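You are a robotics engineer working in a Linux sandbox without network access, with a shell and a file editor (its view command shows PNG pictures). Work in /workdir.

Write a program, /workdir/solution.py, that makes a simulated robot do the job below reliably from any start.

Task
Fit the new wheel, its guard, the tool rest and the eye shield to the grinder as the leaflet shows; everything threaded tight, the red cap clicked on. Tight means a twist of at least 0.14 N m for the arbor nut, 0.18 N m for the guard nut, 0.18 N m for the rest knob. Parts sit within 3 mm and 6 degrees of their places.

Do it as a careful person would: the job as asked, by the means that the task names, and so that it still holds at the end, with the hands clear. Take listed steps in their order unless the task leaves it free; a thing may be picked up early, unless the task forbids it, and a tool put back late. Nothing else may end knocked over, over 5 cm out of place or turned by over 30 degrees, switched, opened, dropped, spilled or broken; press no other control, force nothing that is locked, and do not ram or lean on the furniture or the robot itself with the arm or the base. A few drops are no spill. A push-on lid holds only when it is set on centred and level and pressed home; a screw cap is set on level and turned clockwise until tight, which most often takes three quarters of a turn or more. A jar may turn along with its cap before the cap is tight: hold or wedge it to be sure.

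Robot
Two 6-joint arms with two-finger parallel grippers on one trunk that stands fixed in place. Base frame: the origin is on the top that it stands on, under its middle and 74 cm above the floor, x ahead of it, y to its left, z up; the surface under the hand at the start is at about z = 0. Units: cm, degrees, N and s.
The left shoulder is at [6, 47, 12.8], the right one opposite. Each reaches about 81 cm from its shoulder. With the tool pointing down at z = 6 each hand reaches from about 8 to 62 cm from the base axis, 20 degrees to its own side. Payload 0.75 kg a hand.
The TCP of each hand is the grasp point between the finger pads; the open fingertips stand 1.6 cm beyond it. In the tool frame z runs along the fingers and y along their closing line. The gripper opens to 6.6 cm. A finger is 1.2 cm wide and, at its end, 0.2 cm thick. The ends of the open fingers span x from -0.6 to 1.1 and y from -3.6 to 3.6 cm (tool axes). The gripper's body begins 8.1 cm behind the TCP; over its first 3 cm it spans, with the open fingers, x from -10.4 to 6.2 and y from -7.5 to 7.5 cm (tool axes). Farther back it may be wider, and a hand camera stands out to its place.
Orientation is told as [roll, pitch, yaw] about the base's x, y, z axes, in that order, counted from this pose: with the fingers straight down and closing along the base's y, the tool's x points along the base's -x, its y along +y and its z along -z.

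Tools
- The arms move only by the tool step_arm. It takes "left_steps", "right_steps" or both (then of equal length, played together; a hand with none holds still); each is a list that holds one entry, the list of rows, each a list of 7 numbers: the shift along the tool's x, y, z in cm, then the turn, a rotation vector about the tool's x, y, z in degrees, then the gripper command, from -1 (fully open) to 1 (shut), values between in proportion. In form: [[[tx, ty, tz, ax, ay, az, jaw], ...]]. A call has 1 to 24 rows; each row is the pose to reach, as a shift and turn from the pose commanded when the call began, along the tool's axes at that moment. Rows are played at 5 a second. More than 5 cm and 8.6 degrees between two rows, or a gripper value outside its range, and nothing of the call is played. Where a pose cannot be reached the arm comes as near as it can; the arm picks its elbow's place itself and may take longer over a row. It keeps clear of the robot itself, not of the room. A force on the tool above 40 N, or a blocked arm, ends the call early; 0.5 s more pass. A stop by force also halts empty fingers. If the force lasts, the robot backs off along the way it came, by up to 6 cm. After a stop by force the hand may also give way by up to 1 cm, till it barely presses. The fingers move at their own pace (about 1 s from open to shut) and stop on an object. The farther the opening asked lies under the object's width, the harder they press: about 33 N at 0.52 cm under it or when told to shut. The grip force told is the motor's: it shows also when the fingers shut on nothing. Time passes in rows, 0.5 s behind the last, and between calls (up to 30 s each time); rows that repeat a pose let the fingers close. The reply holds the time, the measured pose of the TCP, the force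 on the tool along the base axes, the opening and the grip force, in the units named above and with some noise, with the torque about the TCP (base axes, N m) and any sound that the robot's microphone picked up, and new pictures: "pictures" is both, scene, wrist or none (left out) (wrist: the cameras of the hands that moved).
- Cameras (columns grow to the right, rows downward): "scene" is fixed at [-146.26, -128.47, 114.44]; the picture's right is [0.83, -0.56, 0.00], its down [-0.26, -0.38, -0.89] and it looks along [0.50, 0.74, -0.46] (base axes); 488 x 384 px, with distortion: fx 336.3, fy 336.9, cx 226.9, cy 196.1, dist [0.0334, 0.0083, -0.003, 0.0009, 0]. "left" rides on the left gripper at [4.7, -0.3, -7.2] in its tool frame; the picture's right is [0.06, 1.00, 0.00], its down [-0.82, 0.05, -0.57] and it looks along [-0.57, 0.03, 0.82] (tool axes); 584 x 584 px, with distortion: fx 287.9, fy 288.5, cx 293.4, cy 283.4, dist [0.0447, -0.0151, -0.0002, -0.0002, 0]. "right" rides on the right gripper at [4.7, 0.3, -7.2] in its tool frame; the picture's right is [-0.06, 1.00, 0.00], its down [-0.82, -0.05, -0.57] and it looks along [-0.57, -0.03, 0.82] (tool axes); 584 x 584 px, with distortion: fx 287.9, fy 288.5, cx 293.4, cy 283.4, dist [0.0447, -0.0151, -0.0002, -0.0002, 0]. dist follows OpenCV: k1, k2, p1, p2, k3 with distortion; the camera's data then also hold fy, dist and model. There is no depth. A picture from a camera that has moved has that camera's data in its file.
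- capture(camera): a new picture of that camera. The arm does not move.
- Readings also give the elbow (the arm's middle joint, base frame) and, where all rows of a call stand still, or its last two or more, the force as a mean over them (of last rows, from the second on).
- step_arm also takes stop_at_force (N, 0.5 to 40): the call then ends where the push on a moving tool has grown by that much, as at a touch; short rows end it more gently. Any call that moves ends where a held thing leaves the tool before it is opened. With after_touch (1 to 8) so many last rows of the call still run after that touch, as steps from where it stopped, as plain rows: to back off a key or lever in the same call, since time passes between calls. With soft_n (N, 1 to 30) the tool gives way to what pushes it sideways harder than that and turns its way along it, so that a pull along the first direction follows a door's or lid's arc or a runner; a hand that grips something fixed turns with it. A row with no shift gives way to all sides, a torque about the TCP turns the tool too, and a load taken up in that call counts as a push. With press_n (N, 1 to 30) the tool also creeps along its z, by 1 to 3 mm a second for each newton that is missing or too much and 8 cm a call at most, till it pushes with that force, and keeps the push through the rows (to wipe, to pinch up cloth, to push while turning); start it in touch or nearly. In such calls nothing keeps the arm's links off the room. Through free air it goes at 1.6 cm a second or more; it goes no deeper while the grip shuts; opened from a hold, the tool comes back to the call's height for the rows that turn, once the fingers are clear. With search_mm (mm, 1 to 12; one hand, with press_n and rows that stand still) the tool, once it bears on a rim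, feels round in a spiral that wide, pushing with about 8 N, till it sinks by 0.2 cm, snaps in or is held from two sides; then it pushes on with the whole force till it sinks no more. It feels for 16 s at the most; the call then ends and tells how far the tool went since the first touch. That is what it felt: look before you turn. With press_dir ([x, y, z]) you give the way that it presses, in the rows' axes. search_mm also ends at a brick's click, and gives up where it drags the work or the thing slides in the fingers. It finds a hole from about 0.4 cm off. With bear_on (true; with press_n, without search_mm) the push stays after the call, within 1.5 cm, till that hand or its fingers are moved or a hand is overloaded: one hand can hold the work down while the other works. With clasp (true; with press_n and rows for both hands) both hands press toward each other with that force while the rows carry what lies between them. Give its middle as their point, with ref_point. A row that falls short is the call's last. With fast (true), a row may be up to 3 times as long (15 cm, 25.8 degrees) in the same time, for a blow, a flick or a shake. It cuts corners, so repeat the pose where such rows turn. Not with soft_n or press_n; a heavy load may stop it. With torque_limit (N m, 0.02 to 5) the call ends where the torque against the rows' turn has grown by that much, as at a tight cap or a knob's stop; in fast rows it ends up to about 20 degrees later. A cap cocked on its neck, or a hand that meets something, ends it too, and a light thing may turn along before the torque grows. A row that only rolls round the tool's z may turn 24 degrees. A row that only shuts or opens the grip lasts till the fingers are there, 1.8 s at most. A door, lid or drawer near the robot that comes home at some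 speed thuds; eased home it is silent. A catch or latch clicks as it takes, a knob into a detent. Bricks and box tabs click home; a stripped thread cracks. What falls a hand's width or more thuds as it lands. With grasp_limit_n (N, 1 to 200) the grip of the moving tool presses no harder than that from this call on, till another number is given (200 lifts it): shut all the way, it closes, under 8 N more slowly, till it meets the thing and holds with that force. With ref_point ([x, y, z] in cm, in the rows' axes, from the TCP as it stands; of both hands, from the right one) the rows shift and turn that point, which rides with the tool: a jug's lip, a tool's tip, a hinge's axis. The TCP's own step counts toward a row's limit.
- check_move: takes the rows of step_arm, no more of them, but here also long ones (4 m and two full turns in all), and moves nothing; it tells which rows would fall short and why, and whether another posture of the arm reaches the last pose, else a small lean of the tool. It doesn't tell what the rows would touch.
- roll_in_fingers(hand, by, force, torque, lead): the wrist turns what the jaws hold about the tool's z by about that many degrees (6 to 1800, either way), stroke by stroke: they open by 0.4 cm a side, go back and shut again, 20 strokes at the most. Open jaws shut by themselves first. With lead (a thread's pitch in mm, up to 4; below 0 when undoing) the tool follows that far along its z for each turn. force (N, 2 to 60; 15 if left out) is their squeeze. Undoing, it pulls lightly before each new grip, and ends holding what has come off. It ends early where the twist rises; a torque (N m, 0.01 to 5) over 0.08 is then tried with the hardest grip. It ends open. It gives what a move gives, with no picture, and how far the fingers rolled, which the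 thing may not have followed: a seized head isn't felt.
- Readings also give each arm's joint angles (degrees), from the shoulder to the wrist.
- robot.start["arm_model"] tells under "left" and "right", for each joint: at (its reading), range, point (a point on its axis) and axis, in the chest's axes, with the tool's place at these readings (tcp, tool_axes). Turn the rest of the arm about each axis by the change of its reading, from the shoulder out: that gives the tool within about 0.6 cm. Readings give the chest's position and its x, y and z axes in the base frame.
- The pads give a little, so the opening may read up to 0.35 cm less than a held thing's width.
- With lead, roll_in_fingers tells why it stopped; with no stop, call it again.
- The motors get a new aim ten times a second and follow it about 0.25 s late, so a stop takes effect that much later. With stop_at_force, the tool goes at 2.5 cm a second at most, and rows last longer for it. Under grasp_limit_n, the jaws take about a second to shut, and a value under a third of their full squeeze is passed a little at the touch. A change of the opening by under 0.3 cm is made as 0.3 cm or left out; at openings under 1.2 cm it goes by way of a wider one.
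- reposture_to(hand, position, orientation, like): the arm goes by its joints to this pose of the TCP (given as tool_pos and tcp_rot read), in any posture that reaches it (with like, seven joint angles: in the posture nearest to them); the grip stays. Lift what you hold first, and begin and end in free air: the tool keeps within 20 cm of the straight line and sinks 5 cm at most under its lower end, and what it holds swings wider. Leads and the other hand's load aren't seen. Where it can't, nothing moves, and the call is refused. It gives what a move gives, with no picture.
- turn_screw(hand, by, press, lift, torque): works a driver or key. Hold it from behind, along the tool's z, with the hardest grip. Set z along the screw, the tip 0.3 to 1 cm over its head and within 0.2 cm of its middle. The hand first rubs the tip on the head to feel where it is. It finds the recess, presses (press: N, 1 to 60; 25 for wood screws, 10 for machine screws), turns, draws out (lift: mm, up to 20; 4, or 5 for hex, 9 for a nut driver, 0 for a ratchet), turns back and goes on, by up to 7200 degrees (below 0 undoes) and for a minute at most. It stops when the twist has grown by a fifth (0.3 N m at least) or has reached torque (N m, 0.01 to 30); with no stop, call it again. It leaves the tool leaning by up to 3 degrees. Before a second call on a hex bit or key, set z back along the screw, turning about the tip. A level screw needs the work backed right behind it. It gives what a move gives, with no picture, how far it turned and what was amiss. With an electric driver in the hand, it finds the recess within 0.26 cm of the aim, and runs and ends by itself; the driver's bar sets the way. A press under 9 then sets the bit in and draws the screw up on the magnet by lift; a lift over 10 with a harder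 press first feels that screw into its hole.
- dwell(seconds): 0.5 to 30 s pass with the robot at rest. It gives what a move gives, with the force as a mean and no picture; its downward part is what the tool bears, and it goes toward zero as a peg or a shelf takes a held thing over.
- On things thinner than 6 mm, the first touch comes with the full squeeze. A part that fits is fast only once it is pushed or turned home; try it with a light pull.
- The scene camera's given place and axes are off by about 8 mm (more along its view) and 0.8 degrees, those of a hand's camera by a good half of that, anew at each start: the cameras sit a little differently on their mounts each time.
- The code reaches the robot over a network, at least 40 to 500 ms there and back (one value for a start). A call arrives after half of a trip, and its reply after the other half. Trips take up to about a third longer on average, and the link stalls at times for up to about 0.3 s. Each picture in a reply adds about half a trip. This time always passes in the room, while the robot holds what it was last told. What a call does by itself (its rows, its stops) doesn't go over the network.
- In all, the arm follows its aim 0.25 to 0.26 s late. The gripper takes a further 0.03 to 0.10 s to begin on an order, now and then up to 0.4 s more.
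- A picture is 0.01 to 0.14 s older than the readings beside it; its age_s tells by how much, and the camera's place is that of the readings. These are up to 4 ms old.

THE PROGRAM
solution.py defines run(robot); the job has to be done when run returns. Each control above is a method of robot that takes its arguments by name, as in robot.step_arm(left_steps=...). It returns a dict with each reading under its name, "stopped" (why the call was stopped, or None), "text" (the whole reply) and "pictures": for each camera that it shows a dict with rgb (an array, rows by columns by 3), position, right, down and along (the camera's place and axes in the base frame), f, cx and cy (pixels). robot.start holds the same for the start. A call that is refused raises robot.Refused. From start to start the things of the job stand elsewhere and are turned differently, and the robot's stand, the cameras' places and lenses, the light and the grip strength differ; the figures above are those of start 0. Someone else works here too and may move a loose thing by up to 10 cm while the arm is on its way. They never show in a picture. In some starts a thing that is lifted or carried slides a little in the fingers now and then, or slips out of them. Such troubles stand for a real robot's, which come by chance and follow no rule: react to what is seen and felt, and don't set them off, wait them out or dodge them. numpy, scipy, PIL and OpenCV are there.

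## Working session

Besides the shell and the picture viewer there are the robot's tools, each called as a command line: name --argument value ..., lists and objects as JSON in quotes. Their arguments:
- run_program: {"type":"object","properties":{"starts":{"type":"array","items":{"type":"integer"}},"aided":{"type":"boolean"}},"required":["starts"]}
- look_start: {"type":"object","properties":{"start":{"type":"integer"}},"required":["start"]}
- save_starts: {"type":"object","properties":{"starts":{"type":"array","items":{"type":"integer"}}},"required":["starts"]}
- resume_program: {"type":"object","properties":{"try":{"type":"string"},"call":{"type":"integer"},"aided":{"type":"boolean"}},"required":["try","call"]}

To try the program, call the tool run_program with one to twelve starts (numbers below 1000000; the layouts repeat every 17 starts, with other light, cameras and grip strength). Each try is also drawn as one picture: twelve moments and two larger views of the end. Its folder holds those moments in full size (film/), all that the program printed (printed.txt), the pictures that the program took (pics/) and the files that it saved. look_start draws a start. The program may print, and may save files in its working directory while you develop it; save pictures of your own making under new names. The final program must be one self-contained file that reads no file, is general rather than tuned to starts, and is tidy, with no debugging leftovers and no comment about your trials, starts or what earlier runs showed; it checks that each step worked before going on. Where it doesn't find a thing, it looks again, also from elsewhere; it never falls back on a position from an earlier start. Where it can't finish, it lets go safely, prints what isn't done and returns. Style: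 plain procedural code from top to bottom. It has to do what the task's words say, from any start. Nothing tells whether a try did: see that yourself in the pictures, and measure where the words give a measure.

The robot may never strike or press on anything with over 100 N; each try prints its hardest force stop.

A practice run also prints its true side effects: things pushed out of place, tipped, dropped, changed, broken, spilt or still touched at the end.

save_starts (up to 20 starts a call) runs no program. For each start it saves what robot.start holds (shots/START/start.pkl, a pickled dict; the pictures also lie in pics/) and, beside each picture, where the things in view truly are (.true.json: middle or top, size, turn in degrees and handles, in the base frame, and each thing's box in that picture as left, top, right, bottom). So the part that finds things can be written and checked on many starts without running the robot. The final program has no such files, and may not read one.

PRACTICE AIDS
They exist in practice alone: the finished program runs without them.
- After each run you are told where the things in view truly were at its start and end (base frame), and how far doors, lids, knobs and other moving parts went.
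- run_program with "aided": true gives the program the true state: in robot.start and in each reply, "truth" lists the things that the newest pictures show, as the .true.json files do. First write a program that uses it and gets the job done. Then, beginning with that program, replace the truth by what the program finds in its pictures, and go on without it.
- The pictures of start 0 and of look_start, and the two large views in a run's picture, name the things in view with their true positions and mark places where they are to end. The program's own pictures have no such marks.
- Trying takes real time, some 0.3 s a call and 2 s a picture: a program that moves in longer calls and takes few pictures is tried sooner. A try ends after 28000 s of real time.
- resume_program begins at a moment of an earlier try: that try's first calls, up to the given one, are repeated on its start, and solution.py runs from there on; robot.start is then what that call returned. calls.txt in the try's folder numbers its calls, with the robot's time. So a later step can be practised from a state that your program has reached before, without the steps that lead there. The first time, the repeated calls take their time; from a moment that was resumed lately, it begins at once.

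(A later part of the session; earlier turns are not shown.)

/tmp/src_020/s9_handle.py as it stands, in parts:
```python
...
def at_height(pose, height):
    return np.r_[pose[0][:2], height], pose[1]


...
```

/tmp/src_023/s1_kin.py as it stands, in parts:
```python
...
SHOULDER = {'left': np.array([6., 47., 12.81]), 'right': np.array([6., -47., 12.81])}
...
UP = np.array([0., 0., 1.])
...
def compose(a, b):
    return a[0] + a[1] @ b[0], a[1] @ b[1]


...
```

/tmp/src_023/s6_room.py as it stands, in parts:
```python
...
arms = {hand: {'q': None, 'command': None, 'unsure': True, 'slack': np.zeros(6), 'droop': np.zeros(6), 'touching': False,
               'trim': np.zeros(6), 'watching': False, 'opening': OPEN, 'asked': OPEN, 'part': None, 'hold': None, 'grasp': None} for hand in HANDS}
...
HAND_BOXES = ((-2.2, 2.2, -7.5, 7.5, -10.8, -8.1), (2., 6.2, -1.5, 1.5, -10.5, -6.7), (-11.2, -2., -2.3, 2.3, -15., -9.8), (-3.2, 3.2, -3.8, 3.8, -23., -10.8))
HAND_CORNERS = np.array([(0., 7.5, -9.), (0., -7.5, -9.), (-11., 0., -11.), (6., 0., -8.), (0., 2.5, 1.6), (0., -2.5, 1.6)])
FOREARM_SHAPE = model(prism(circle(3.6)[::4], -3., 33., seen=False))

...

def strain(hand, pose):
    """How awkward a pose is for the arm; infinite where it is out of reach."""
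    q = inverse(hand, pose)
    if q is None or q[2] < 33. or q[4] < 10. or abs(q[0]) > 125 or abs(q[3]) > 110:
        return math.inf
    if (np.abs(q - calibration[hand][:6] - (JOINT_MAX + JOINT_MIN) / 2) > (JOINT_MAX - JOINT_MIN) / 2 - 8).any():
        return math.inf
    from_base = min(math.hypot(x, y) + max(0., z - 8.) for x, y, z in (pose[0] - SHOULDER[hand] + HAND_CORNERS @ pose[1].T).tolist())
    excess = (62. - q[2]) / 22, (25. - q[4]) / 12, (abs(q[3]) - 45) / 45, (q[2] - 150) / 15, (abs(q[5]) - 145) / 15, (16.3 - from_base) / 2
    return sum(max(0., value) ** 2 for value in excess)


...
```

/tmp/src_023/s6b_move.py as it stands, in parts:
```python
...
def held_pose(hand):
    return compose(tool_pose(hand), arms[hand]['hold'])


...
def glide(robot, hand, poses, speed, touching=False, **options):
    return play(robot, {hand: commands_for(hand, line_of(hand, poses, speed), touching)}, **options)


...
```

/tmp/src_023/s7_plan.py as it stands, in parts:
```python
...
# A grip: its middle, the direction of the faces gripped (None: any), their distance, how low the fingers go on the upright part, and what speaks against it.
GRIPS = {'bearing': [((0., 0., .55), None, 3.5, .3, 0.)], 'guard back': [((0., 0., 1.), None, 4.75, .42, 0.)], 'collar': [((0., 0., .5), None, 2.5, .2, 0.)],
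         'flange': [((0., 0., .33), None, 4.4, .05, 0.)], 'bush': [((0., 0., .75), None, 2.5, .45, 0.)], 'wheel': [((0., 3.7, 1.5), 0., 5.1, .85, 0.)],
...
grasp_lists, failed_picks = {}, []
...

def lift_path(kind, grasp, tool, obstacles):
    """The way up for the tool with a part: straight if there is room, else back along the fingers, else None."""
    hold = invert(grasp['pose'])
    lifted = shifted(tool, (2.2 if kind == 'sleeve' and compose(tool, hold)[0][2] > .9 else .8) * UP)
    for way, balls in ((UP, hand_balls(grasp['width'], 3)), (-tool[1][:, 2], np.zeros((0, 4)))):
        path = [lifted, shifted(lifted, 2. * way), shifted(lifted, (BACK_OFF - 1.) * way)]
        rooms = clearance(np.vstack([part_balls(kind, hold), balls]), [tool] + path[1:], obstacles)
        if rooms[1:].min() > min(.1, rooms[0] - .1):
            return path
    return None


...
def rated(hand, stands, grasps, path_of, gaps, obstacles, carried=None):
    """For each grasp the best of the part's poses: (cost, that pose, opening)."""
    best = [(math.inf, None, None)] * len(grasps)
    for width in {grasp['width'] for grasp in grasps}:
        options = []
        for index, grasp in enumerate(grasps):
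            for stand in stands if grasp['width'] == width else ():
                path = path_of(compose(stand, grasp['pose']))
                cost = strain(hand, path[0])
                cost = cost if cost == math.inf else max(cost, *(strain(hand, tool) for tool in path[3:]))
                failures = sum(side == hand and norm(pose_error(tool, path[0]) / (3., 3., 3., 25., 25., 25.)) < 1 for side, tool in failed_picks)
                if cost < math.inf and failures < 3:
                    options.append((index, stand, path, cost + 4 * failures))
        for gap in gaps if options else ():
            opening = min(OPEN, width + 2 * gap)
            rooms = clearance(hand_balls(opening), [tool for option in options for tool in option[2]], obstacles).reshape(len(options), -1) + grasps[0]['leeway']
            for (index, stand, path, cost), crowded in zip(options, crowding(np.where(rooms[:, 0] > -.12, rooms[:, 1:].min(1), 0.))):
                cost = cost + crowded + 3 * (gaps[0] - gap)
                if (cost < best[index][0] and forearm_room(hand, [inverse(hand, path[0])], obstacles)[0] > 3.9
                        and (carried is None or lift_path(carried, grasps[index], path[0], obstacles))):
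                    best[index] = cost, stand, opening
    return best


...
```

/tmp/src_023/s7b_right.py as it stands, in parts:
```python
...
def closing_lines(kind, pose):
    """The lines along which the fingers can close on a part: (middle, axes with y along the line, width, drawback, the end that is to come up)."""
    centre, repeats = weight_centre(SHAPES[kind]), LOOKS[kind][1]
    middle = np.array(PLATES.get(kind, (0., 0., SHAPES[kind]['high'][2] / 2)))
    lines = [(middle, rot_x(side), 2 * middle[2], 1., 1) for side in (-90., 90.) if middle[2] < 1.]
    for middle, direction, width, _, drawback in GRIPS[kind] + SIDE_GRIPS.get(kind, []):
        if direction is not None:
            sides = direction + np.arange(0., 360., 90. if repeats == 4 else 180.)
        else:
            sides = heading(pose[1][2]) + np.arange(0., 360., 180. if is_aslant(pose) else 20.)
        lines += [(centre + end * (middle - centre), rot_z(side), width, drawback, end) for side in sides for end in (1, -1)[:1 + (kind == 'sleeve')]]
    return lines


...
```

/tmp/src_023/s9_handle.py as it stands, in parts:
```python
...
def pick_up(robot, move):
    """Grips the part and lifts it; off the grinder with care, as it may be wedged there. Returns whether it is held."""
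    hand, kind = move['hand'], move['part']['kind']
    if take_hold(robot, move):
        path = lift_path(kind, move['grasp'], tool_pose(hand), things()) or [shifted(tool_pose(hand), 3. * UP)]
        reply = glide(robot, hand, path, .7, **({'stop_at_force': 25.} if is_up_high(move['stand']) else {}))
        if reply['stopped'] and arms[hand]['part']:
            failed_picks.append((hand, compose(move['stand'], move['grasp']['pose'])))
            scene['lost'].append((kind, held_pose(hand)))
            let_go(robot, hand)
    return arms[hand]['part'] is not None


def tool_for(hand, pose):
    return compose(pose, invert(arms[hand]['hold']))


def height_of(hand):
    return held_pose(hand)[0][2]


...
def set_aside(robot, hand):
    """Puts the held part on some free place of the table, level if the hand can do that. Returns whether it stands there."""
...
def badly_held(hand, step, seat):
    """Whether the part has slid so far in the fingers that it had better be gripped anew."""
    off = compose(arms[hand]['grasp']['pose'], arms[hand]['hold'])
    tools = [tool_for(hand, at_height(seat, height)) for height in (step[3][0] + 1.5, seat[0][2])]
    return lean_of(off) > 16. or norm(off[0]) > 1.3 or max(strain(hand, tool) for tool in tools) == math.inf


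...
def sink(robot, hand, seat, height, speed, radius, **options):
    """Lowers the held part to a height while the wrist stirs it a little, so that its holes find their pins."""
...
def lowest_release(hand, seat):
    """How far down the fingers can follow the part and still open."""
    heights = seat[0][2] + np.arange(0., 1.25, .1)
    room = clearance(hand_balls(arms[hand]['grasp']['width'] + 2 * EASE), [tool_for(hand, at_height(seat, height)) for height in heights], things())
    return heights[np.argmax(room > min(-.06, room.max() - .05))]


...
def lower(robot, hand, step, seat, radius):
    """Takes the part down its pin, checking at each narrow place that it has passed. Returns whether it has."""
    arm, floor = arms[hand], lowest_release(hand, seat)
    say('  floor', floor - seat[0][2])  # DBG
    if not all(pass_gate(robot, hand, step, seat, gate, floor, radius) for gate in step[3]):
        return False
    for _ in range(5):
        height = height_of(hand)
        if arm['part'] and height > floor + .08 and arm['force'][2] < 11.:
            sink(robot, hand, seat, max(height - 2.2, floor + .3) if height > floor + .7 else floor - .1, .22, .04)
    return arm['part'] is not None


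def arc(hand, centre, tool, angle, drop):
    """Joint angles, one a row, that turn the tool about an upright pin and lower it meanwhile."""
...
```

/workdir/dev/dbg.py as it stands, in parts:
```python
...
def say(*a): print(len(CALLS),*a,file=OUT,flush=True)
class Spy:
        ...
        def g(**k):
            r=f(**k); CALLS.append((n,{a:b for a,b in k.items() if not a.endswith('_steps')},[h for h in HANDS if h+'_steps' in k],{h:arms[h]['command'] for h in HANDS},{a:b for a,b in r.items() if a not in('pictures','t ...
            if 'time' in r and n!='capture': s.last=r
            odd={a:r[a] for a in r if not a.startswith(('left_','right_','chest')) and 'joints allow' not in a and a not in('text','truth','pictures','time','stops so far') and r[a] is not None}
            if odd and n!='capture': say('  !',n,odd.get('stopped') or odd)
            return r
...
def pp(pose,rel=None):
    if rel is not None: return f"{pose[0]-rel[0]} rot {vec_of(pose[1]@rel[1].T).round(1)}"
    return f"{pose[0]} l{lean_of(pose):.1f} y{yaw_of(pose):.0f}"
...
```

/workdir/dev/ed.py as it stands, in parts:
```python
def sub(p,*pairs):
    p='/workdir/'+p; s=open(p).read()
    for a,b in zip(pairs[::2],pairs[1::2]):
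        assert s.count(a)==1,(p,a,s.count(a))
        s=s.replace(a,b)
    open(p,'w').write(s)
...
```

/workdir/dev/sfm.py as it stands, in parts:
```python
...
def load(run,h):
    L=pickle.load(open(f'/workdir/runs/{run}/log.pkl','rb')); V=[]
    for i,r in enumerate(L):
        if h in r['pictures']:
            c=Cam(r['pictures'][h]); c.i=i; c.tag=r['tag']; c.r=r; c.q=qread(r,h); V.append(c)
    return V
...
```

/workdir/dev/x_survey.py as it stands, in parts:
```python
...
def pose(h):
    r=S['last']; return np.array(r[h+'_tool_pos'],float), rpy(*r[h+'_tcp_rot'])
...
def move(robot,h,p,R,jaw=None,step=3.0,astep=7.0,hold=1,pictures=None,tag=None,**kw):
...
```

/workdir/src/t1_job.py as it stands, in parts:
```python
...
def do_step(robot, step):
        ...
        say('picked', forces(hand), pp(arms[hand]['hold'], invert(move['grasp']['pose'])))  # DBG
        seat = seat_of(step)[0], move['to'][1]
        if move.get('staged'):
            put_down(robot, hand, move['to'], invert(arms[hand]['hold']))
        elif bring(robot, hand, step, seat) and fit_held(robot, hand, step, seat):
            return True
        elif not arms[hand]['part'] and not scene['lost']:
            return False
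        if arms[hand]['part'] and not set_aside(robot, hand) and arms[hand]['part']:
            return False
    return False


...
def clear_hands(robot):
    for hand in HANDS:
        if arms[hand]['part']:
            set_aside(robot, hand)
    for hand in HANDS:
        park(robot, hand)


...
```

```bash
cd /workdir; for f in runs/023_start100[0-7]/out.txt; do echo $f; awk '/===== collar/{p=1} /STEP 2/{p=0} p' $f | grep -v "near\|close\|fits\|aim" | cut -c1-170; done | head -130
```

```text
runs/023_start1000/out.txt
74 ===== collar 0.37 right 10.0 [14.13 -2.37 -0.  ] l0.0 y96  622 68
82 picked F [ 0.   0.3 -4.6] T [ 0.17  0.   -0.02] w 2.36 g 33.3 [-0.06  0.   -0.11] rot [ 0.2 -0.1  0.1]
86 measured 0.76 [ 0.07 -0.02  0.02  0.07  1.14  0.  ] [35.01 -6.9  19.57] l1.1 y1 true 
86   floor 0.1999999999999993
87   sink 18.45 [-0.04  0.02  5.52] rot [ 0.4 -0.   0. ] F [4.  5.6 0.7] T [ 0.05 -0.03 -0.01] w 2.36 g 33.7
88   sink 17.4 [-0.03 -0.1   4.45] rot [ 0.  -0.1 -0.1] F [5.1 7.  2.8] T [-0.1   0.07 -0.02] w 2.36 g 32.5
89 measured 0.73 [ 0.01  0.   -0.02  0.04  0.35  0.  ] [35.02 -6.94 17.37] l0.3 y1 true 
90   sink 14.25 [-0.06 -0.02  1.44] rot [ 0.3 -0.1  0. ] F [2.3 1.9 3.8] T [-0.15  0.16 -0.02] w 2.36 g 33.4
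91   sink 13.2 [0.03 0.04 0.11] rot [0.1 0.1 0.2] F [3.7 3.7 2.9] T [-0.16  0.04 -0.07] w 2.36 g 32.8
91 down True
93 seen 0.38 [0.06 0.16 3.79] rot [-0.7  5.5  0. ] true 
106 search collar [35.04 -6.82 13.  ] 3 [(0.09, '[31.4  -0.4   1.51] l104.2 y24')] true 
110 search collar [35.04 -6.82 13.  ] 3 [(0.67, '[35.05 -6.83 13.04] l0.0 y1'), (0.5, '[ 38.53 -10.28  14.19] l90.2 y-65'), (0.48, '[39.32 -9.71 13.65] l89.1 y111')] true
runs/023_start1001/out.txt
57 ===== collar 0.93 right 20.0 [ 22.44 -13.46  -0.  ] l0.0 y-0  519 63
66 picked F [ 0.2  0.4 -4.8] T [ 0.17 -0.03  0.07] w 2.35 g 20.9 [ 0.08  0.   -0.2 ] rot [-0.2  0.1 -0.2]
70 measured 0.68 [ 0.02  0.06 -0.05 -1.19  0.6  -0.01] [40.76 -1.66 18.84] l1.9 y60 true 
70   floor 0.09999999999999964
71   sink 18.45 [ 0.02 -0.02  5.43] rot [-0.2  0.1  0.1] F [ 8.6 11.6  3.3] T [-0.17  0.14 -0.02] w 2.35 g 21.1
72   sink 17.4 [ 0.06 -0.06  4.89] rot [ 0.3 -0.5 -0.3] F [8.  9.5 2.5] T [-0.12  0.13  0.01] w 2.35 g 20.9
73 measured 0.74 [ 0.01  0.   -0.01 -0.25  0.22 -0.  ] [40.64 -1.86 17.86] l0.2 y60 true 
73 down False
75 measured 0.73 [-0.01 -0.   -0.   -0.09  0.14 -0.  ] [40.52 -1.79 19.74] l0.4 y60 true 
75   floor 0.1999999999999993
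76   sink 18.45 [ 0.03 -0.11  5.41] rot [-0.3  0.  -0.2] F [4.3 5.6 2.8] T [-0.11  0.15  0.01] w 2.35 g 20.8
77   sink 17.32 [-0.01 -0.08  4.06] rot [-0.4  0.1 -0.4] F [6.2 7.6 2.8] T [-0.02  0.01 -0.01] w 2.35 g 21.5
78 measured 0.73 [-0.   -0.    0.   -0.22  0.11 -0.  ] [40.57 -1.86 17.05] l0.7 y60 true 
79   sink 14.25 [ 0.01 -0.11  1.22] rot [ 0.1 -0.  -0.1] F [7.1 8.4 2.9] T [-0.14  0.11  0.01] w 2.35 g 21.0
80   sink 13.12 [-0.01  0.    0.46] rot [ 0.3 -0.5  0.1] F [3.2 3.9 0.9] T [ 0.19 -0.19  0.  ] w 2.35 g 20.9
81 measured 0.7 [ 0.01  0.01 -0.19 -0.23  0.1  -0.  ] [40.59 -1.76 13.27] l0.4 y60 true 
81 down True
83 seen 0.71 [ 0.02  0.04 -0.  ] rot [ 0.2 -0.2 -0. ] true 
runs/023_start1002/out.txt
74 ===== collar 1.16 right 30.0 [ 28.14 -11.29  -0.  ] l0.0 y-0  594 66
83 picked F [ 0.5  0.5 -4.8] T [ 0.13 -0.06  0.05] w 2.35 g 33.0 [ 0.02  0.   -0.14] rot [ 0.2 -0.  -0.1]
88 measured 0.59 [ 0.12  0.12 -0.07  0.06  0.32  0.  ] [39.78 -1.93 19.46] l0.4 y37 true 
88   floor 0.3000000000000007
89   sink 18.45 [ 0.11 -0.19  5.22] rot [-0.4 -0.  -0.1] F [1.5 0.1 2.7] T [-0.15  0.08 -0.01] w 2.35 g 33.4
90   sink 17.4 [-0.06 -0.12  4.21] rot [-0.3  0.2 -0. ] F [1.8 1.5 3. ] T [-0.02  0.09 -0.02] w 2.35 g 33.0
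91 measured 0.59 [ 0.01 -0.01 -0.03 -0.44  0.73 -0.  ] [39.96 -2.05 17.17] l1.2 y36 true 
92   sink 14.25 [-0.06 -0.02  1.35] rot [-0.3 -0.2  0.3] F [0.8 1.  2.4] T [-0.13  0.03 -0.08] w 2.35 g 32.9
93   sink 13.2 [0.   0.03 0.41] rot [ 0.  -0.1  0.2] F [2.7 4.6 3.6] T [-0.06  0.01 -0.05] w 2.35 g 33.0
94 measured 0.6 [-0.06 -0.04 -0.04  0.36 -0.51  0.  ] [40.01 -1.94 13.37] l0.7 y37 true 
94 down True
96 seen 0.73 [ 0.03  0.01 -0.02] rot [-0.4  0.3 -0. ] true 
runs/023_start1003/out.txt
66 ===== collar 1.44 left 30.0 [39.93 32.48 -0.  ] l0.0 y48  507 68
74 picked F [ 0.1  0.3 -4.7] T [-0.15 -0.12 -0.11] w 2.35 g 24.5 [-0.05  0.    0.01] rot [-0.1  0.  -0.3]
78 measured 0.61 [ 0.03  0.1  -0.01  2.1   0.29 -0.01] [39.56 -1.58 18.74] l3.2 y-84 true 
78   floor 0.3000000000000007
79   sink 18.45 [-0.1  -0.    5.78] rot [-0.3 -0.2 -0. ] F [ 6.1 -7.2  1.9] T [ 0.18  0.11 -0.08] w 2.35 g 24.8
80   sink 17.4 [-0.05  0.18  4.39] rot [ 0.2 -0.  -0.1] F [-0.2  0.4 -1.8] T [-0.15 -0.12  0.05] w 2.35 g 24.8
81 measured 0.65 [-0.01 -0.05 -0.04 -0.05  0.13 -0.  ] [39.55 -1.76 17.38] l0.1 y-84 true 
82   sink 14.25 [0.01 0.1  1.41] rot [-0.  -0.2  0. ] F [ 0.7 -0.9  2.5] T [ 0.21  0.13 -0.08] w 2.35 g 24.7
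83   sink 13.2 [ 0.   -0.    0.23] rot [-0.1 -0.1 -0.3] F [ 0.9 -0.1  3. ] T [ 0.08 -0.01 -0.04] w 2.35 g 25.1
83 down True
85 seen 0.79 [-0.    0.02 -0.02] rot [-0.1 -0.1 -0. ] true 
runs/023_start1004/out.txt
63 ===== collar 0.34 right 10.0 [37.83 -7.19 -0.  ] l0.0 y-36  554 60
72 picked F [-0.7 -1.4 -4.2] T [ 0.08 -0.11  0.01] w 2.36 g 32.8 [ 0.04  0.   -0.16] rot [-0.2  0.1  0. ]
76 measured 0.7 [ 0.04 -0.11 -0.09  1.23  0.56  0.  ] [ 40.27 -22.32  19.61] l1.5 y-61 true 
76   floor 0.1999999999999993
77   sink 18.45 [0.03 0.01 5.45] rot [ 0.1 -0.1 -0.2] F [0.9 1.  2.5] T [-0.07  0.18 -0.02] w 2.36 g 33.1
78   sink 17.4 [ 0.05 -0.01  4.33] rot [-0.3  0.  -0.2] F [2.  1.3 3.3] T [-0.1   0.03 -0.05] w 2.36 g 33.3
79 measured 0.7 [ 0.    0.02  0.01  0.54  0.26 -0.  ] [ 40.22 -22.2   17.32] l0.4 y-61 true 
80   sink 14.25 [0.03 0.09 1.38] rot [-0.1 -0.1 -0. ] F [1.2 0.9 3.4] T [-0.08  0.18 -0.01] w 2.36 g 33.3
81   sink 13.2 [ 0.05 -0.08  0.28] rot [-0.1 -0.2 -0.4] F [5.  2.5 3.3] T [-0.05  0.07 -0.02] w 2.36 g 33.1
82   sink 13.1 [ 0.06 -0.08  0.09] rot [-0.3 -0.  -0.3] F [1.6 0.3 2. ] T [-0.09  0.06 -0.05] w 2.36 g 33.2
82 down True
84 seen 0.39 [-0.07 -0.4   2.72] rot [ 9.3  3.4 -0. ] true 
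96 search collar [ 40.17 -22.19  13.  ] 3 [(0.53, '[ 56.02 -42.03   1.43] l95.2 y92'), (0.51, '[ 55.19 -31.96   1.15] l85.4 y-95'), (0.37, '[ 56.32 -31.54   1.12] l84.3 y
99 search collar [ 55.52 -42.02   1.39] 3 [(0.53, '[ 56.38 -39.01   1.4 ] l104.5 y102')] true 
99 no plan
100 END 2 ['collar', 'flange', 'bush', 'wheel', 'flange', 'arbor nut', 'sleeve', 'sleeve', 'sleeve', 'hood', 'guard nut', 'guard nut', 'guard nut', 'tool rest', 'knob', '
runs/023_start1005/out.txt
63 ===== collar 0.94 left 20.0 [ 8.55 -7.43  0.  ] l0.0 y-156  552 62
71 picked F [ 0.9  0.1 -4.9] T [-0.14 -0.01  0.07] w 2.34 g 32.9 [ 0.14  0.   -0.12] rot [0.  0.2 0. ]
75 measured 0.71 [-0.01  0.04  0.04  0.91  0.51  0.  ] [34.82  3.24 19.69] l0.8 y-72 true 
75   floor 0.0
76   sink 18.45 [-0.04  0.06  5.49] rot [-0.1 -0.   0.1] F [ 6.3 -7.5  3.1] T [0.16 0.09 0.01] w 2.34 g 33.3
77   sink 17.4 [-0.1  0.1  4.5] rot [-0.1  0.1  0.2] F [ 1.7 -2.  -0.6] T [-0.12 -0.09  0.  ] w 2.34 g 32.7
78 measured 0.73 [-0.02  0.04  0.01  1.72  0.64  0.  ] [34.7   3.28 17.51] l1.8 y-72 true 
79   sink 14.25 [-0.    0.05  1.41] rot [-0.2 -0.1 -0. ] F [ 1.  -2.6  2. ] T [ 0.18  0.03 -0.03] w 2.34 g 33.4
80   sink 13.2 [ 0.05 -0.09 -0.01] rot [ 0.  -0.   0.1] F [ 2.4 -3.5  7.3] T [ 0.09  0.1  -0.02] w 2.34 g 33.0
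80 down True
82 seen 0.77 [ 0.   -0.02 -0.03] rot [ 0.2  0.1 -0. ] true 
runs/023_start1006/out.txt
73 ===== collar 0.81 right 20.0 [24.66 -8.29  0.  ] l0.0 y72  593 65
81 picked F [ 0.4  0.7 -3.6] T [ 0.15 -0.02  0.01] w 2.35 g 28.2 [ 0.    0.   -0.11] rot [0.1 0.  0.1]
85 measured 0.74 [ 0.04  0.07 -0.05 -1.09  0.82  0.  ] [40.13 -1.85 19.32] l1.8 y60 true 
85   floor 0.1999999999999993
86   sink 18.45 [-0.09 -0.06  5.48] rot [-0.2 -0.1  0.1] F [7.8 9.3 2.1] T [-0.15  0.08  0.  ] w 2.35 g 28.5
87   sink 17.4 [-0.11 -0.14  4.32] rot [-0.2  0.2  0.2] F [6.5 8.1 2.1] T [-0.04 -0.04 -0.03] w 2.35 g 28.3
88 measured 0.76 [ 0.02  0.04 -0.03 -0.31  0.16 -0.  ] [39.97 -2.05 17.29] l0.6 y60 true 
89   sink 14.25 [-0.09 -0.09  1.33] rot [ 0.4 -0.4 -0.2] F [6.  8.6 1.3] T [-0.13  0.06 -0.02] w 2.35 g 28.5
90   sink 13.2 [-0.02  0.03  0.05] rot [ 0.1 -0.3  0.1] F [3.1 4.8 4.1] T [ 0.03 -0.06 -0.06] w 2.35 g 28.4
90 down True
92 seen 0.77 [ 0.03  0.01 -0.03] rot [-0.3 -0.4 -0. ] true 
runs/023_start1007/out.txt
59 ===== collar 0.89 right 20.0 [ 27.44 -18.94  -0.  ] l0.0 y-0  533 62
67 picked F [ 0.3  0.  -5.2] T [ 0.14 -0.08  0.04] w 2.36 g 25.6 [-0.06  0.   -0.08] rot [-0.2  0.1  0.1]
71 measured 0.67 [-0.01 -0.   -0.05 -0.85  0.63 -0.  ] [40.47 -1.82 19.18] l1.3 y61 true 
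71   floor 0.1999999999999993
72   sink 18.45 [-0.01  0.02  5.41] rot [-0.2 -0.2 -0.2] F [ 8.7 11.2  3.6] T [-0.11  0.15  0.01] w 2.36 g 24.7
73   sink 17.4 [ 0.03 -0.08  4.55] rot [-0.2 -0.2 -0.1] F [3.  4.8 0.4] T [-0.01 -0.04 -0.01] w 2.36 g 25.2
74 measured 0.73 [ 0.03  0.06 -0.07 -0.33  0.2  -0.  ] [40.47 -1.86 17.49] l0.5 y60 true 
75   sink 14.25 [ 0.11 -0.02  1.29] rot [-0.  -0.4 -0.1] F [7.6 8.7 2.2] T [-0.19  0.1   0.01] w 2.36 g 25.2
76   sink 13.2 [0.05 0.02 0.68] rot [ 0.2 -0.5 -0. ] F [6.3 6.5 4.4] T [-0.04  0.13 -0.01] w 2.36 g 24.6
77 measured 0.6 [ 0.03  0.05 -0.06 -0.05 -0.   -0.  ] [40.48 -1.75 13.58] l0.5 y61 true 
78   sink 12.65 [ 0.08  0.13 -0.05] rot [ 0.4 -0.7  0. ] F [4.1 6.  3.4] T [-0.05  0.09  0.  ] w 2.36 g 25.0
78 down True
80 seen 0.78 [-0.02  0.01 -0.04] rot [-0.1 -0.1 -0. ] true 
```

```bash
cd /workdir; cat src/s2c_models.py | cut -c1-260
```

```text
# ----------------------------------------------------------------------------- shapes of the grinder and its parts
# The grinder's frame lies on the table under the shaft. A part's frame lies at the foot of its main hole,
# turned as the part sits on the grinder.

PLATE, STUD_TIP, SHAFT_TIP, POST_TIP = 12.6, 18.4, 18., 19.05
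STUD_ANGLES = (0., 115., -115.)
STUDS = [tuple(turned((8.1, 0.), angle)) for angle in STUD_ANGLES]
POST, REST_SCREW, REST_PIN = (-7.8, 6.25), (-9.4, -5.4), (-9.4, -3.)


def square(half, x=0., y=0.):
    return rectangle(x - half, x + half, y - half, y + half)


def pin(radius, at, bottom, top):
    return prism(circle(radius, *at), bottom, top - .13), prism(circle(radius - .11, *at), top - .03, top)


def grinder_model():
    rest_arm = np.vstack([(-3.5, .99), circle(.5, -10.3, -1.66, 107., 180.), circle(.5, -10.3, -6.45, 180., 270.), (-8.38, -6.95), (-2.5, -3.66)])
    solids = [prism(circle(5.), 10.55, PLATE, circle(1.82)), prism(circle(4.9), 10.55, 12., seen=False),
              prism(lug(141.3, 3., 3.39, 10., 1.), 11.77, PLATE), prism(rest_arm, 11.77, PLATE),
              prism(square(.4, *POST), PLATE, 18.2), *pin(.27, POST, 18.2, POST_TIP),
              *pin(.3, REST_SCREW, PLATE, 14.1), *pin(.3, REST_PIN, PLATE, 13.5),
              prism(circle(.75), 12., 13.8), *pin(.6, (0., 0.), 13.8, SHAFT_TIP),
              prism(rectangle(-5.1, 5.1, -8.8, -7.85), 1.5, 11.15), prism(rectangle(-4.4, 3.2, -8., -3.), 4.8, 10., seen=False),
              prism(circle(4.7), 4.8, 10.55, seen=False), prism(rectangle(-6., 6., -5., 6.1), 1.5, 4.8), prism(rectangle(-6.8, 6.8, -9.2, 7.1), 0., 1.5)]
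    for angle, stud in zip(STUD_ANGLES, STUDS):
        solids += [prism(lug(angle, 3., 3.29, 8.1, 1.), 11.77, PLATE), *pin(.3, stud, PLATE, STUD_TIP)]
    return model(*solids)


def guard_plate(bottom, top, *holes):
    disc = np.vstack([circle(7.1, 0., 0., -140., 130.), circle(3.6, 0., 0., 130., 220.)])
    return [prism(disc, bottom, top, *holes)] + [prism(lug(angle, 6., 2.75, 8.1, 1.09), bottom, top, circle(.38, *stud))
                                                 for angle, stud in zip(STUD_ANGLES, STUDS)]


def knob_outline(radius):
    angles = np.radians(np.arange(32) * 11.25)
    return np.c_[np.cos(angles), np.sin(angles)] * (radius + .15 * np.cos(4 * angles))[:, None]


GRINDER = grinder_model()
SHAPES = {
    'grinder': GRINDER,
    'leaflet': model(prism(rectangle(0., 6., -21.1, 21.1), 0., .7)),
    'bearing': model(ring(3.5, 1.58, 0., 1.1), ring(3.05, 2.07, 1.1, 1.11)),
    'guard back': model(*guard_plate(0., .3, circle(1.93)), ring(4.75, 3.87, .3, 1.3)),
    'collar': model(ring(2.5, 1.73, 0., 1.)),
    'flange': model(ring(4.4, 1.36, 0., .67), ring(1.5, 1.36, .67, .8), prism(circle(1.1), .67, .8, circle(.72), seen=False)),
    'bush': model(ring(2.48, 1.3, .08, 1.43)),
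    'wheel': model(ring(12.5, 2.58, 0., 1.6), ring(6.3, 2.58, 1.6, 1.61)),
    'arbor nut': model(ring(2.94, 1.25, .19, 1.2), ring(1.9, 1.25, 0., .19)),
    'sleeve': model(ring(1.3, .7, 0., 4.5)),
    'hood': model(*guard_plate(4.5, 4.8), prism(circle(2.2), 4.8, 6.1),
                  prism(np.vstack([circle(7.1, 0., 0., -140., 130.), circle(6.85, 0., 0., 130., -140.)]), 0., 4.5)),
    'guard nut': model(ring(2.58, .63, .75, 1.6), ring(1.3, .63, 0., .75)),
    'tool rest': model(prism(rectangle(-1.4, 1.4, -1.5, 3.75), 0., .7, circle(.36), circle(.36, 0., 2.4)),
                       prism(rectangle(-1.4, 2.87, 3.75, 4.22), .1, 5.2)),
    'knob': model(prism(knob_outline(1.37), 1.57, 2.27), prism(knob_outline(1.17), 2.48, 2.5), ring(1.8, .62, 0., 1.57), ring(1.06, .62, -.01, 0.)),
    'spark guard': model(prism([(-1.1, 1.1), (-1.1, -1.), (2.2, -2.55), (2.55, -2.2), (1., 1.1)], 0., .8, square(.45)),
                         prism(turned(rectangle(1.45, 3.45, -.14, .14), -45.), .8, 4.2)),
    'eye shield': model(prism(square(.85), 0., 4.8, square(.45)), prism(turned(rectangle(1.04, 7.22, -.15, .15), -140.), 0., 4.8)),
    'cap': model(prism(circle(.85), 0., 1.27, circle(.3), rounded=True), prism(circle(.77), 1.35, 1.36)),
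    'block': model(prism(circle(3.6), 0., .9), prism(circle(2.2), .9, 2.92)),
    'peg board': model(prism(rectangle(-1.8, 1.8, -6., 6.), 0., 1.2), *[prism(circle(.24, 0., y), 1.2, 2.8) for y in (-4.2, 0., 4.2)]),
}
LEAFLET = model(prism(rectangle(0., 30.2, -21.1, 21.1), -.1, 0.), prism(rectangle(0., 30.2, -21.1, 21.1), -9., -.2, seen=False))
LEAFLET_FOOT = model(prism(rectangle(0., 20., -21.1, 21.1), 0., .6, seen=False))
LEAFLET_LEAN = np.array([0., 0., .5]), rot_y(-60.2)
# The far left of the bench, in the grinder's frame, holds the things of another job.
OTHER_JOB = model(prism(rectangle(-22., 12., 67., 100.), 0., 7., seen=False))
ARM_FOOT = model(prism(turned(circle(11.4)[::8], 22.5), 0., 2.2, seen=False), prism(circle(7.), 2.2, 17., seen=False),
                 prism(rectangle(-19., 0., -6., 6.), 0., 8., seen=False))
ROBOT = [(model(prism(circle(5.2), 0., 60., seen=False)), upright(0., 0.)), (ARM_FOOT, upright(5.6, 47.)), (ARM_FOOT, upright(5.6, -47.))]
```

```bash
cd /workdir; awk '/===== wheel/{p=1} p' runs/023_start1006/out.txt | grep -v "near\|close\|fits" | cut -c1-190 | head -50; grep -h "===== wheel" runs/0{19,20,23}_*/out.txt | cut -c1-110 | awk '{print $4,$5,$6,$7,$8,$9,$10,$11,$12,$13}' | sort -n | uniq | head -70
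```

```text
133 ===== wheel 7.67 left 20.0 [51.7 36.2  3. ] l0.0 y36  783 75
142 picked F [ 0.6  0.1 -8.2] T [ 0.07 -0.06  0.03] w 5.08 g 27.4 [ 0.01  0.   -0.17] rot [-0.   0.1 -0.1]
146 measured 0.66 [ 0.02 -0.12 -0.18 -2.45  0.18  0.01] [39.96 -2.03 18.87] l2.0 y96 true 
146 aim [-0.1  -0.1   4.07] rot [-1.9  0.6  0.1] F [ 10.  -14.6   0.3] T [ 0.11  0.3  -0.05] w 5.08 g 27.8
153   put [ 0.06 -0.04  0.11] F [-1.3  4.4  6.3] T [-0.47 -0.13  0.22] w 5.06 g 27.3
154 ===== wheel 5.82 right -15.0 [24.07 15.95  0.  ] l0.0 y108  853 79
163 picked F [ -3.7 -11.5  -5. ] T [0.06 0.12 0.02] w 5.04 g 28.0 [-0.1   0.    0.15] rot [ 0.3 -0.1 -0.3]
164   ! step_arm stopped in row 4 (right hand): the force on the tool passed its limit at 40 N (the readings are from after the stop); the commanded pose is now the measured one
170   put [-0.04  0.13  0.18] F [ -3.7 -13.6  -2.8] T [0.08 0.19 0.01] w 5.04 g 28.0
171 ===== wheel 6.0 right -15.0 [23.96 16.14  0.  ] l0.0 y108  893 83
180 search wheel [23.79 16.12 -0.  ] 3 [(0.85, '[23.98 16.14 -0.  ] l0.0 y0'), (0.26, '[24.   16.88  3.  ] l0.0 y0'), (0.25, '[24.5  16.64  3.  ] l0.0 y0')] true 
180 ===== wheel 6.0 right -15.0 [23.98 16.14 -0.  ] l0.0 y108  926 88
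188 picked F [ -2.7 -10.5  -4.6] T [0.07 0.11 0.01] w 5.08 g 27.6 [ 0.03  0.   -0.1 ] rot [ 0.  -0.   0.2]
189   ! step_arm stopped in row 4 (right hand): the force on the tool passed its limit at 40 N (the readings are from after the stop); the commanded pose is now the measured one
195   put [0.01 0.3  0.39] F [2.  8.9 2.8] T [-0.38  0.13  0.  ] w 5.06 g 26.8
196 ===== wheel 7.42 right 20.0 [24.01 16.35  0.  ] l0.0 y-132  966 93
203 picked F [ -3.6 -11.2  -6.2] T [ 0.07 -0.18  0.01] w 5.13 g 27.7 [-0.02  0.   -0.15] rot [-0.  -0.3  0.1]
204   ! step_arm stopped in row 4 (right hand): the force on the tool passed its limit at 40 N (the readings are from after the stop); the commanded pose is now the measured one
210   put [0.08 0.25 0.22] F [1.3 4.9 5.7] T [-0.43 -0.08 -0.05] w 5.08 g 26.2
211 ===== wheel 7.38 right 20.0 [24.08 16.27  0.  ] l0.0 y-132  1001 98
218 picked F [-2.3 -7.8 -7.8] T [ 0.02 -0.18  0.04] w 5.13 g 28.3 [ 0.05  0.   -0.05] rot [0.1 0.2 0.4]
219   ! step_arm stopped in row 4 (right hand): the force on the tool passed its limit at 40 N (the readings are from after the stop); the commanded pose is now the measured one
223   put [-0.03 -0.06  0.02] F [ 0.8  3.4 -4.8] T [-0.27  0.04 -0.02] w 5.13 g 28.0
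224 ===== wheel 5.79 right -15.0 [23.98 15.94  0.  ] l0.0 y108  1029 101
231 picked F [ -3.  -12.2  -5.5] T [0.07 0.13 0.03] w 5.13 g 28.1 [ 0.01  0.   -0.08] rot [-0.1  0.2  0.1]
232   ! step_arm stopped in row 4 (right hand): the force on the tool passed its limit at 40 N (the readings are from after the stop); the commanded pose is now the measured one
238   put [ 0.01  0.17 -0.02] F [ 4.2 14.1  9.9] T [-0.27  0.24  0.04] w 5.13 g 28.2
239 ===== wheel 7.32 right 20.0 [24.02 16.19  0.  ] l0.0 y-132  1063 106
248 picked F [-0.5 -1.2 -7.8] T [-0.01 -0.16  0.02] w 5.08 g 27.1 [-0.04  0.   -0.05] rot [ 0.  -0.1  0. ]
249   ! step_arm stopped in row 4 (right hand): the force on the tool passed its limit at 40 N (the readings are from after the stop); the commanded pose is now the measured one
255   put [0.05 0.03 0.08] F [-2.2 -5.5  5.4] T [-0.05 -0.15 -0.15] w 5.08 g 26.5
256 ===== wheel 5.94 right -15.0 [24.08 16.06  0.  ] l0.0 y108  1105 110
264 picked F [ -3.6 -11.   -5.2] T [0.09 0.08 0.01] w 5.13 g 28.3 [ 0.06  0.   -0.04] rot [-0.   0.4  0.1]
265   ! step_arm stopped in row 4 (right hand): the force on the tool passed its limit at 40 N (the readings are from after the stop); the commanded pose is now the measured one
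271   put [0.08 0.06 0.16] F [ -3.7 -13.3  -1.6] T [-0.01  0.04 -0.02] w 5.08 g 26.6
272 ===== wheel 5.95 right -15.0 [24.09 16.07  0.  ] l0.0 y108  1142 113
279 picked F [ -3.1 -11.   -5.8] T [0.1  0.1  0.01] w 5.2 g 27.8 [ 0.13  0.   -0.35] rot [0.1 0.3 0.3]
280   ! step_arm stopped in row 4 (right hand): the force on the tool passed its limit at 40 N (the readings are from after the stop); the commanded pose is now the measured one
286   put [-0.01  0.26  0.83] F [-1.4 -2.   3.2] T [-0.5   0.08 -0.03] w 5.13 g 26.0
287 ===== wheel 7.38 right 20.0 [24.  16.3  0. ] l0.0 y-132  1176 118
294 picked F [-2.8 -8.3 -7.3] T [ 0.02 -0.21  0.01] w 5.08 g 28.3 [0.19 0.   0.03] rot [ 0.1 -0.  -0.1]
295   ! step_arm stopped in row 4 (right hand): the force on the tool passed its limit at 40 N (the readings are from after the stop); the commanded pose is now the measured one
300   put [0.   0.08 0.01] F [ -4.9 -14.7  -2.4] T [-0.12 -0.15 -0.02] w 5.06 g 27.9
301 ===== wheel 5.94 right -15.0 [24.   16.08  0.  ] l0.0 y108  1211 121
308 picked F [ -3.5 -11.9  -4.5] T [ 0.07  0.12 -0.04] w 5.11 g 26.0 [-0.02  0.   -0.14] rot [ 0.1  0.  -0.1]
309   ! step_arm stopped in row 4 (right hand): the force on the tool passed its limit at 40 N (the readings are from after the stop); the commanded pose is now the measured one
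315   put [-0.06  0.06  0.23] F [ -5.6 -13.2  -2.1] T [0.1  0.15 0.  ] w 5.11 g 26.3
317 END 5 ['wheel', 'flange', 'arbor nut', 'sleeve', 'sleeve', 'sleeve', 'hood', 'guard nut', 'guard nut', 'guard nut', 'tool rest', 'knob', 'spark guard', 'eye shield', 'cap'] 1245
2.34 right 10.0 [17.83 -2.18 0. ] l0.0 y24 979
2.34 right 10.0 [18.04 -1.81 0.69] l7.6 y24 1019 97
2.5 left 10.0 [36.88 43. 3. ] l0.0 y48 774
2.54 left 10.0 [31.73 39.52 3. ] l0.0 y36 748
2.57 left 10.0 [45.14 42.98 3. ] l0.0 y48 729
2.65 left 10.0 [30.39 41.3 3. ] l0.0 y48 775
2.7 right 0.0 [26. 1.99 0. ] l0.0 y84 948
2.81 left 10.0 [36.83 42.99 3. ] l0.0 y48 870
2.85 left 10.0 [37.5 44.19 3. ] l0.0 y48 893
2.91 left 20.0 [35.91 42. 3. ] l0.0 y-0 970
3.57 left 30.0 [24.64 22.61 3. ] l0.0 y0 1039
3.57 left 30.0 [25.22 23.49 3. ] l0.0 y0 982
3.61 left 30.0 [35.86 35.19 3. ] l0.0 y12 866
3.61 left 30.0 [51.76 36.08 3. ] l0.0 y12 953
3.62 left 30.0 [33.36 25.62 3. ] l0.0 y0 939
3.64 left 30.0 [28.39 27.53 3. ] l0.0 y0 941
3.75 left 30.0 [46.19 36.67 3. ] l0.0 y12 1159
3.75 left 30.0 [46.24 30.06 -0. ] l0.0 y12 1319
3.75 left 30.0 [46.3 30.48 -0. ] l0.0 y12 1284
3.75 left 30.0 [46.43 31.08 -0. ] l0.0 y12 1242
3.85 left 30.0 [43.2 32.82 3. ] l0.0 y12 1052
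3.91 right 15.0 [11.98 13.93 0. ] l0.0 y-132 897
3.94 right 15.0 [15.93 10.03 0. ] l0.0 y-168 871
3.97 left 30.0 [33.42 31.76 3. ] l0.0 y-0 969
4.01 left 30.0 [51.91 36.07 2.66] l0.4 y108 980 101
4.01 right 15.0 [ 11.93 -15.94 0. ] l0.0 y-48
4.08 right 15.0 [18. 4.07 0. ] l0.0 y180 851
4.84 left 0.0 [43.18 32.82 3. ] l0.0 y0 True
5.2 left 10.0 [49.52 13.03 3. ] l0.0 y-0 True
5.79 right -15.0 [23.98 15.94 0. ] l0.0 y108 1029
5.82 right -15.0 [24.07 15.95 0. ] l0.0 y108 853
5.94 right -15.0 [24. 16.08 0. ] l0.0 y108 1211
5.94 right -15.0 [24.08 16.06 0. ] l0.0 y108 1105
5.95 right -15.0 [24.09 16.07 0. ] l0.0 y108 1142
6.0 right -15.0 [23.96 16.14 0. ] l0.0 y108 893
6.0 right -15.0 [23.98 16.14 -0. ] l0.0 y108 926
6.42 left 0.0 [25.12 23.7 3. ] l0.0 y0 True
6.42 left 0.0 [25.26 23.46 3. ] l0.0 y-0 True
6.44 left 0.0 [35.86 35.18 3. ] l0.0 y-0 True
6.58 left 0.0 [33.39 25.62 3. ] l0.0 y-0 True
7.32 right 20.0 [24.02 16.19 0. ] l0.0 y-132 1063
7.38 right 20.0 [24. 16.3 0. ] l0.0 y-132 1176
7.38 right 20.0 [24.08 16.27 0. ] l0.0 y-132 1001
7.42 right 20.0 [24.01 16.35 0. ] l0.0 y-132 966
7.67 left 20.0 [51.7 36.2 3. ] l0.0 y36 783
7.84 left 20.0 [28.39 27.54 3. ] l0.0 y24 761
8.01 left 15.0 [46.19 36.68 3. ] l0.0 y0 True
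```

```bash
cd /workdir; cat > /tmp/a.py <<'E'
import glob,re,pickle,numpy as np
np.set_printoptions(precision=1,suppress=True)
for d in sorted(glob.glob('runs/023_*')+glob.glob('runs/020_*')+glob.glob('runs/019_*'),key=lambda d:int(d.split('start')[1])%17):
    try: L=open(d+'/out.txt').read().split('\n'); C=pickle.load(open(d+'/calls.pkl','rb')); g=pickle.load(open(d+'/state.pkl','rb'))['scene']['grinder'][0]
    except Exception as e: print(d,e); continue
    W=[l for l in L if '===== wheel' in l]
    q=[(min(c[4].get(h+'_joint angles',[0,0,0,99])[3] for h in('left','right')),i) for i,c in enumerate(C)]
    m=min(q); st=[l.split('=====')[1].split()[0] for l in L if '=====' in l and int(l.split()[0])<=m[1]]
    print(int(d.split('start')[1])%17,d[5:],g[:2],'minq',m[0],st[-1:] ,[' '.join(l.split()[3:6])+('S' if 'True' in l else '') for l in W[:3]])
E
python /tmp/a.py
```

```text
0 023_start1003 [39.6 -1.9] minq 18.5 ['tool'] ['6.42 left 0.0S', '6.42 left 0.0S', '3.91 right 15.0']
0 020_start0 [39.6 -1.8] minq 31.7 ['guard'] ['3.57 left 30.0', '3.57 left 30.0']
0 019_start0 [39.6 -1.8] minq 61.2 ['collar'] []
1 023_start1004 [ 40.2 -22.2] minq 40.6 ['guard'] []
1 020_start1 [ 40.2 -22.2] minq 20.6 ['guard'] ['5.2 left 10.0S', '2.7 right 0.0']
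1 019_start1 [ 40.2 -22.2] minq 37.6 ['guard'] []
2 023_start1005 [34.8  3.2] minq 28.3 ['arbor'] ['2.54 left 10.0']
2 019_start2 [34.8  3.2] minq 37.0 ['guard'] []
3 023_start1006 [40.1 -1.9] minq 18.9 ['wheel'] ['7.67 left 20.0', '5.82 right -15.0', '6.0 right -15.0']
3 020_start3 [40. -2.] minq 30.1 ['guard'] ['3.61 left 30.0', '4.01 left 30.0']
3 019_start3 [40.  -1.9] minq 52.2 ['guard'] []
4 023_start1007 [40.4 -1.8] minq 30.6 ['guard'] ['6.58 left 0.0S', '4.08 right 15.0']
4 020_start4 [40.4 -1.8] minq 40.3 ['wheel'] ['3.62 left 30.0']
4 019_start4 [40.4 -1.8] minq 36.9 ['guard'] []
5 023_start1008 [35.5  3.4] minq 33.2 ['tool'] ['2.57 left 10.0']
5 019_start5 [35.5  3.4] minq 35.7 ['knob'] []
6 023_start1009 [35.5  2.8] minq 30.3 ['arbor'] ['2.65 left 10.0']
6 019_start6 [35.5  2.8] minq 16.8 [] []
7 023_start1010 [34.8  3.6] minq 19.4 ['guard'] ['2.5 left 10.0']
7 020_start7 [34.7  3.6] minq 31.0 ['guard'] ['2.81 left 10.0']
7 019_start7 [34.7  3.6] minq 63.9 ['sleeve'] []
8 023_start1011 [40.8 -2.3] minq 17.9 ['tool'] ['8.01 left 15.0S', '4.01 right 15.0']
8 020_start8 [40.8 -2.3] minq 29.2 ['hood'] ['3.75 left 30.0', '3.75 left 30.0', '3.75 left 30.0']
8 019_start8 [40.8 -2.3] minq 36.9 ['knob'] []
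9 019_start9 [34.5  2.8] minq 41.8 [] []
10 019_start10 [40.1  2.8] minq 26.7 [] []
11 020_start11 [35.6 -7. ] minq 26.0 ['guard'] ['3.97 left 30.0']
11 019_start11 [35.5 -7. ] minq 62.8 ['eye'] []
12 020_start12 [34.4  3.1] minq 15.8 ['tool'] ['2.85 left 10.0']
13 020_start13 [34.9  2.8] minq 32.8 ['spark'] ['2.91 left 20.0']
14 023_start1000 [35.  -6.8] minq 16.5 [] ['4.84 left 0.0S', '2.34 right 10.0', '2.34 right 10.0']
14 020_start14 [35.1 -6.8] minq 30.8 [] ['3.85 left 30.0']
15 023_start1001 [40.6 -1.8] minq 18.2 ['guard'] ['7.84 left 20.0']
15 020_start15 [40.6 -1.8] minq 31.0 ['guard'] ['3.64 left 30.0']
16 023_start1002 [40.  -1.9] minq 29.5 ['arbor'] ['6.44 left 0.0S', '3.94 right 15.0']
16 020_start16 [40.  -1.9] minq 27.5 [] ['3.61 left 30.0']
```

```bash
cd /workdir; cat > /tmp/e.py <<'E'
exec(open('/workdir/dev/ed.py').read())
sub('src/s6_room.py',
"HAND_CORNERS = np.array([(0., 7.5, -9.), (0., -7.5, -9.), (-11., 0., -11.), (6., 0., -8.), (0., 2.5, 1.6), (0., -2.5, 1.6)])\n",
"# Points of the hand, and how far the robot keeps each of them from the axis of the arm's foot.\n"
"HAND_SIDES, FOOT_DISTANCES = np.array([(0., 3.8, -1.2), (0., -3.8, -1.2), (0., 5.7, -10.8), (0., -5.7, -10.8)]), (12.7, 12.7, 16.2, 16.2)\n",
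"def strain(hand, pose):","def strain(hand, pose, least_bend=33.):",
"q[2] < 33. or","q[2] < least_bend or",
"    from_base = min(math.hypot(x, y) + max(0., z - 8.) for x, y, z in (pose[0] - SHOULDER[hand] + HAND_CORNERS @ pose[1].T).tolist())\n",
"    sides = (pose[0] - SHOULDER[hand] * (1, 1, .5) + HAND_SIDES @ pose[1].T).tolist()\n"
"    from_foot = min(math.hypot(x, y, max(0., z)) - distance for (x, y, z), distance in zip(sides, FOOT_DISTANCES))\n",
"(16.3 - from_base) / 2","(2.2 - from_foot) / .7")
sub('src/s7_plan.py',
"'collar': [((0., 0., .5), None, 2.5, .2, 0.)]","'collar': [((0., 0., .5), None, 2.5, .4, 0.)]",
"def lift_path(kind, grasp, tool, obstacles):\n    \"\"\"The way up for the tool with a part: straight if there is room, else",
"def lift_path(hand, kind, grasp, tool, obstacles):\n    \"\"\"The way up for the tool with a part: straight if there is room and reach, else",
"        if rooms[1:].min() > min(.1, rooms[0] - .1):","        if rooms[1:].min() > min(.1, rooms[0] - .1) and strain(hand, path[-1], 30. if way is UP else 25.) < math.inf:",
"lift_path(carried, grasps[index]","lift_path(hand, carried, grasps[index]")
sub('src/s9_handle.py',
"lift_path(kind, move['grasp']","lift_path(hand, kind, move['grasp']",
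"max(strain(hand, tool) for tool in tools) == math.inf","max(strain(hand, tool, 25.) for tool in tools) == math.inf",
'''    """How far down the fingers can follow the part and still open."""
    heights = seat[0][2] + np.arange(0., 1.25, .1)
''','''    """How far down the fingers can follow the part and still open; in the boss round the collar they would wedge."""
    heights = seat[0][2] + np.arange(.45 * (arms[hand]['part']['kind'] == 'collar'), 1.25, .1)
''',
'''            sink(robot, hand, seat, max(height - 2.2, floor + .3) if height > floor + .7 else floor - .1, .22, .04)
''','''            sink(robot, hand, seat, max(height - 2.2, floor + .3) if height > floor + .7 else floor - .1, .22, .04)
    if arm['part'] and step[0] == 'collar' and height_of(hand) < floor - .2:
        glide(robot, hand, [tool_for(hand, at_height(seat, floor))], .2, True)
        say('  raised', pp(held_pose(hand), seat))  # DBG
''')
sub('src/t1_job.py',
'''        if arms[hand]['part'] and not set_aside(robot, hand) and arms[hand]['part']:
            return False
''','''        if arms[hand]['part']:
            failed_picks.append((hand, compose(move['stand'], move['grasp']['pose'])))
            if not set_aside(robot, hand) and arms[hand]['part']:
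                return False
''')
sub('src/s7b_right.py',"if middle[2] < 1.]","if middle[2] < 2.5]")
E
python /tmp/e.py; grep -n "lift_path\|HAND_CORNERS" src/*.py dev/*.py | cut -c1-140; sed -n 1,219p src/s5_find.py | grep -n "def overlap" -A12; grep -n "def distance_to" -A22 src/s2a_solids.py; grep -n "def doubt" -A16 src/s5_find.py
```

```text
src/s7_plan.py:80:def lift_path(hand, kind, grasp, tool, obstacles):
src/s7_plan.py:115:                        and (carried is None or lift_path(hand, carried, grasps[index], path[0], obstacles))):
src/s9_handle.py:62:        path = lift_path(hand, kind, move['grasp'], tool_pose(hand), things()) or [shifted(tool_pose(hand), 3. * UP)]
184:def overlap(kind, pose, others, depth=.5):
185-    shape = SHAPES[kind]
186-    return distance_to(others, pose[0] + shape['edges'][::7, :3] @ pose[1].T).min() < -depth or any(
187-        norm((pose[0] - origin)[:2]) < 1. and abs(pose[0][2] - origin[2]) < 2. for _, (origin, _) in others)
188-
189-
190-def doubt(views, kind, pose, others):
191-    return min(1., tone_share(views, kind, pose, others) / .3)
192-
193-
194-def candidates(views, masks, kind, others, low, high, count):
195-    """Fits of the kind, standing upright, at its likeliest places: (score, kind, pose)."""
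196-    found = []
122:def distance_to(things, points):
123-    """Distance of each point from the nearest of the things, up to FIELD_REACH."""
124-    flat = np.asarray(points, np.float32).reshape(-1, 3)
125-    x, y, z = flat.T.copy()
126-    nearest = np.full(len(flat), FIELD_REACH, np.float32)
127-    for shape, (origin, axes) in things:
128-        middle, half = origin + axes @ (shape['low'] + shape['high']) / 2, np.abs(axes) @ ((shape['high'] - shape['low']) / 2 + FIELD_REACH)
129-        middle, half = middle.astype(np.float32), half.astype(np.float32)
130-        near = np.flatnonzero((np.abs(z - middle[2]) < half[2]) & (np.abs(y - middle[1]) < half[1]) & (np.abs(x - middle[0]) < half[0]))
131-        local = (flat[near] - origin) @ axes
132-        for solid in shape['solids'] if len(near) else ():
133-            close = np.flatnonzero(((local > solid['low'] - FIELD_REACH) & (local < solid['high'] + FIELD_REACH)).all(1))
134-            cell = ((local[close, :2] - solid['low'][:2] + FIELD_REACH) / FIELD_STEP + .5).astype(int)
135-            level = outline_field(solid)[cell[:, 1], cell[:, 0]]
136-            vertical = np.maximum(solid['low'][2] - local[close, 2], local[close, 2] - solid['high'][2])
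137-            distance = np.hypot(np.maximum(level, 0), np.maximum(vertical, 0)) + np.minimum(np.maximum(level, vertical), 0)
138-            nearest[near[close]] = np.minimum(nearest[near[close]], distance)
139-    return nearest.reshape(np.shape(points)[:-1])
190:def doubt(views, kind, pose, others):
191-    return min(1., tone_share(views, kind, pose, others) / .3)
192-
193-
194-def candidates(views, masks, kind, others, low, high, count):
195-    """Fits of the kind, standing upright, at its likeliest places: (score, kind, pose)."""
196-    found = []
197-    for stand in STANDS.get(kind, (0.,)):
198-        for pose in proposals(views, masks, kind, upright(0., 0., stand), low, high, 22 if kind == 'eye shield' else count):
199-            near = best_views(views, (SHAPES[kind], pose), others, 4)
200-            if near:
201-                pose, agreement = fit_standing(near, kind, pose, others)
202-                found.append((agreement * doubt(near, kind, pose, others) * (1 - .15 * (len(near) < min(2, len(views)))), kind, pose))
203-    return found
204-
205-
206-def find_parts(views, wanted, others):
```

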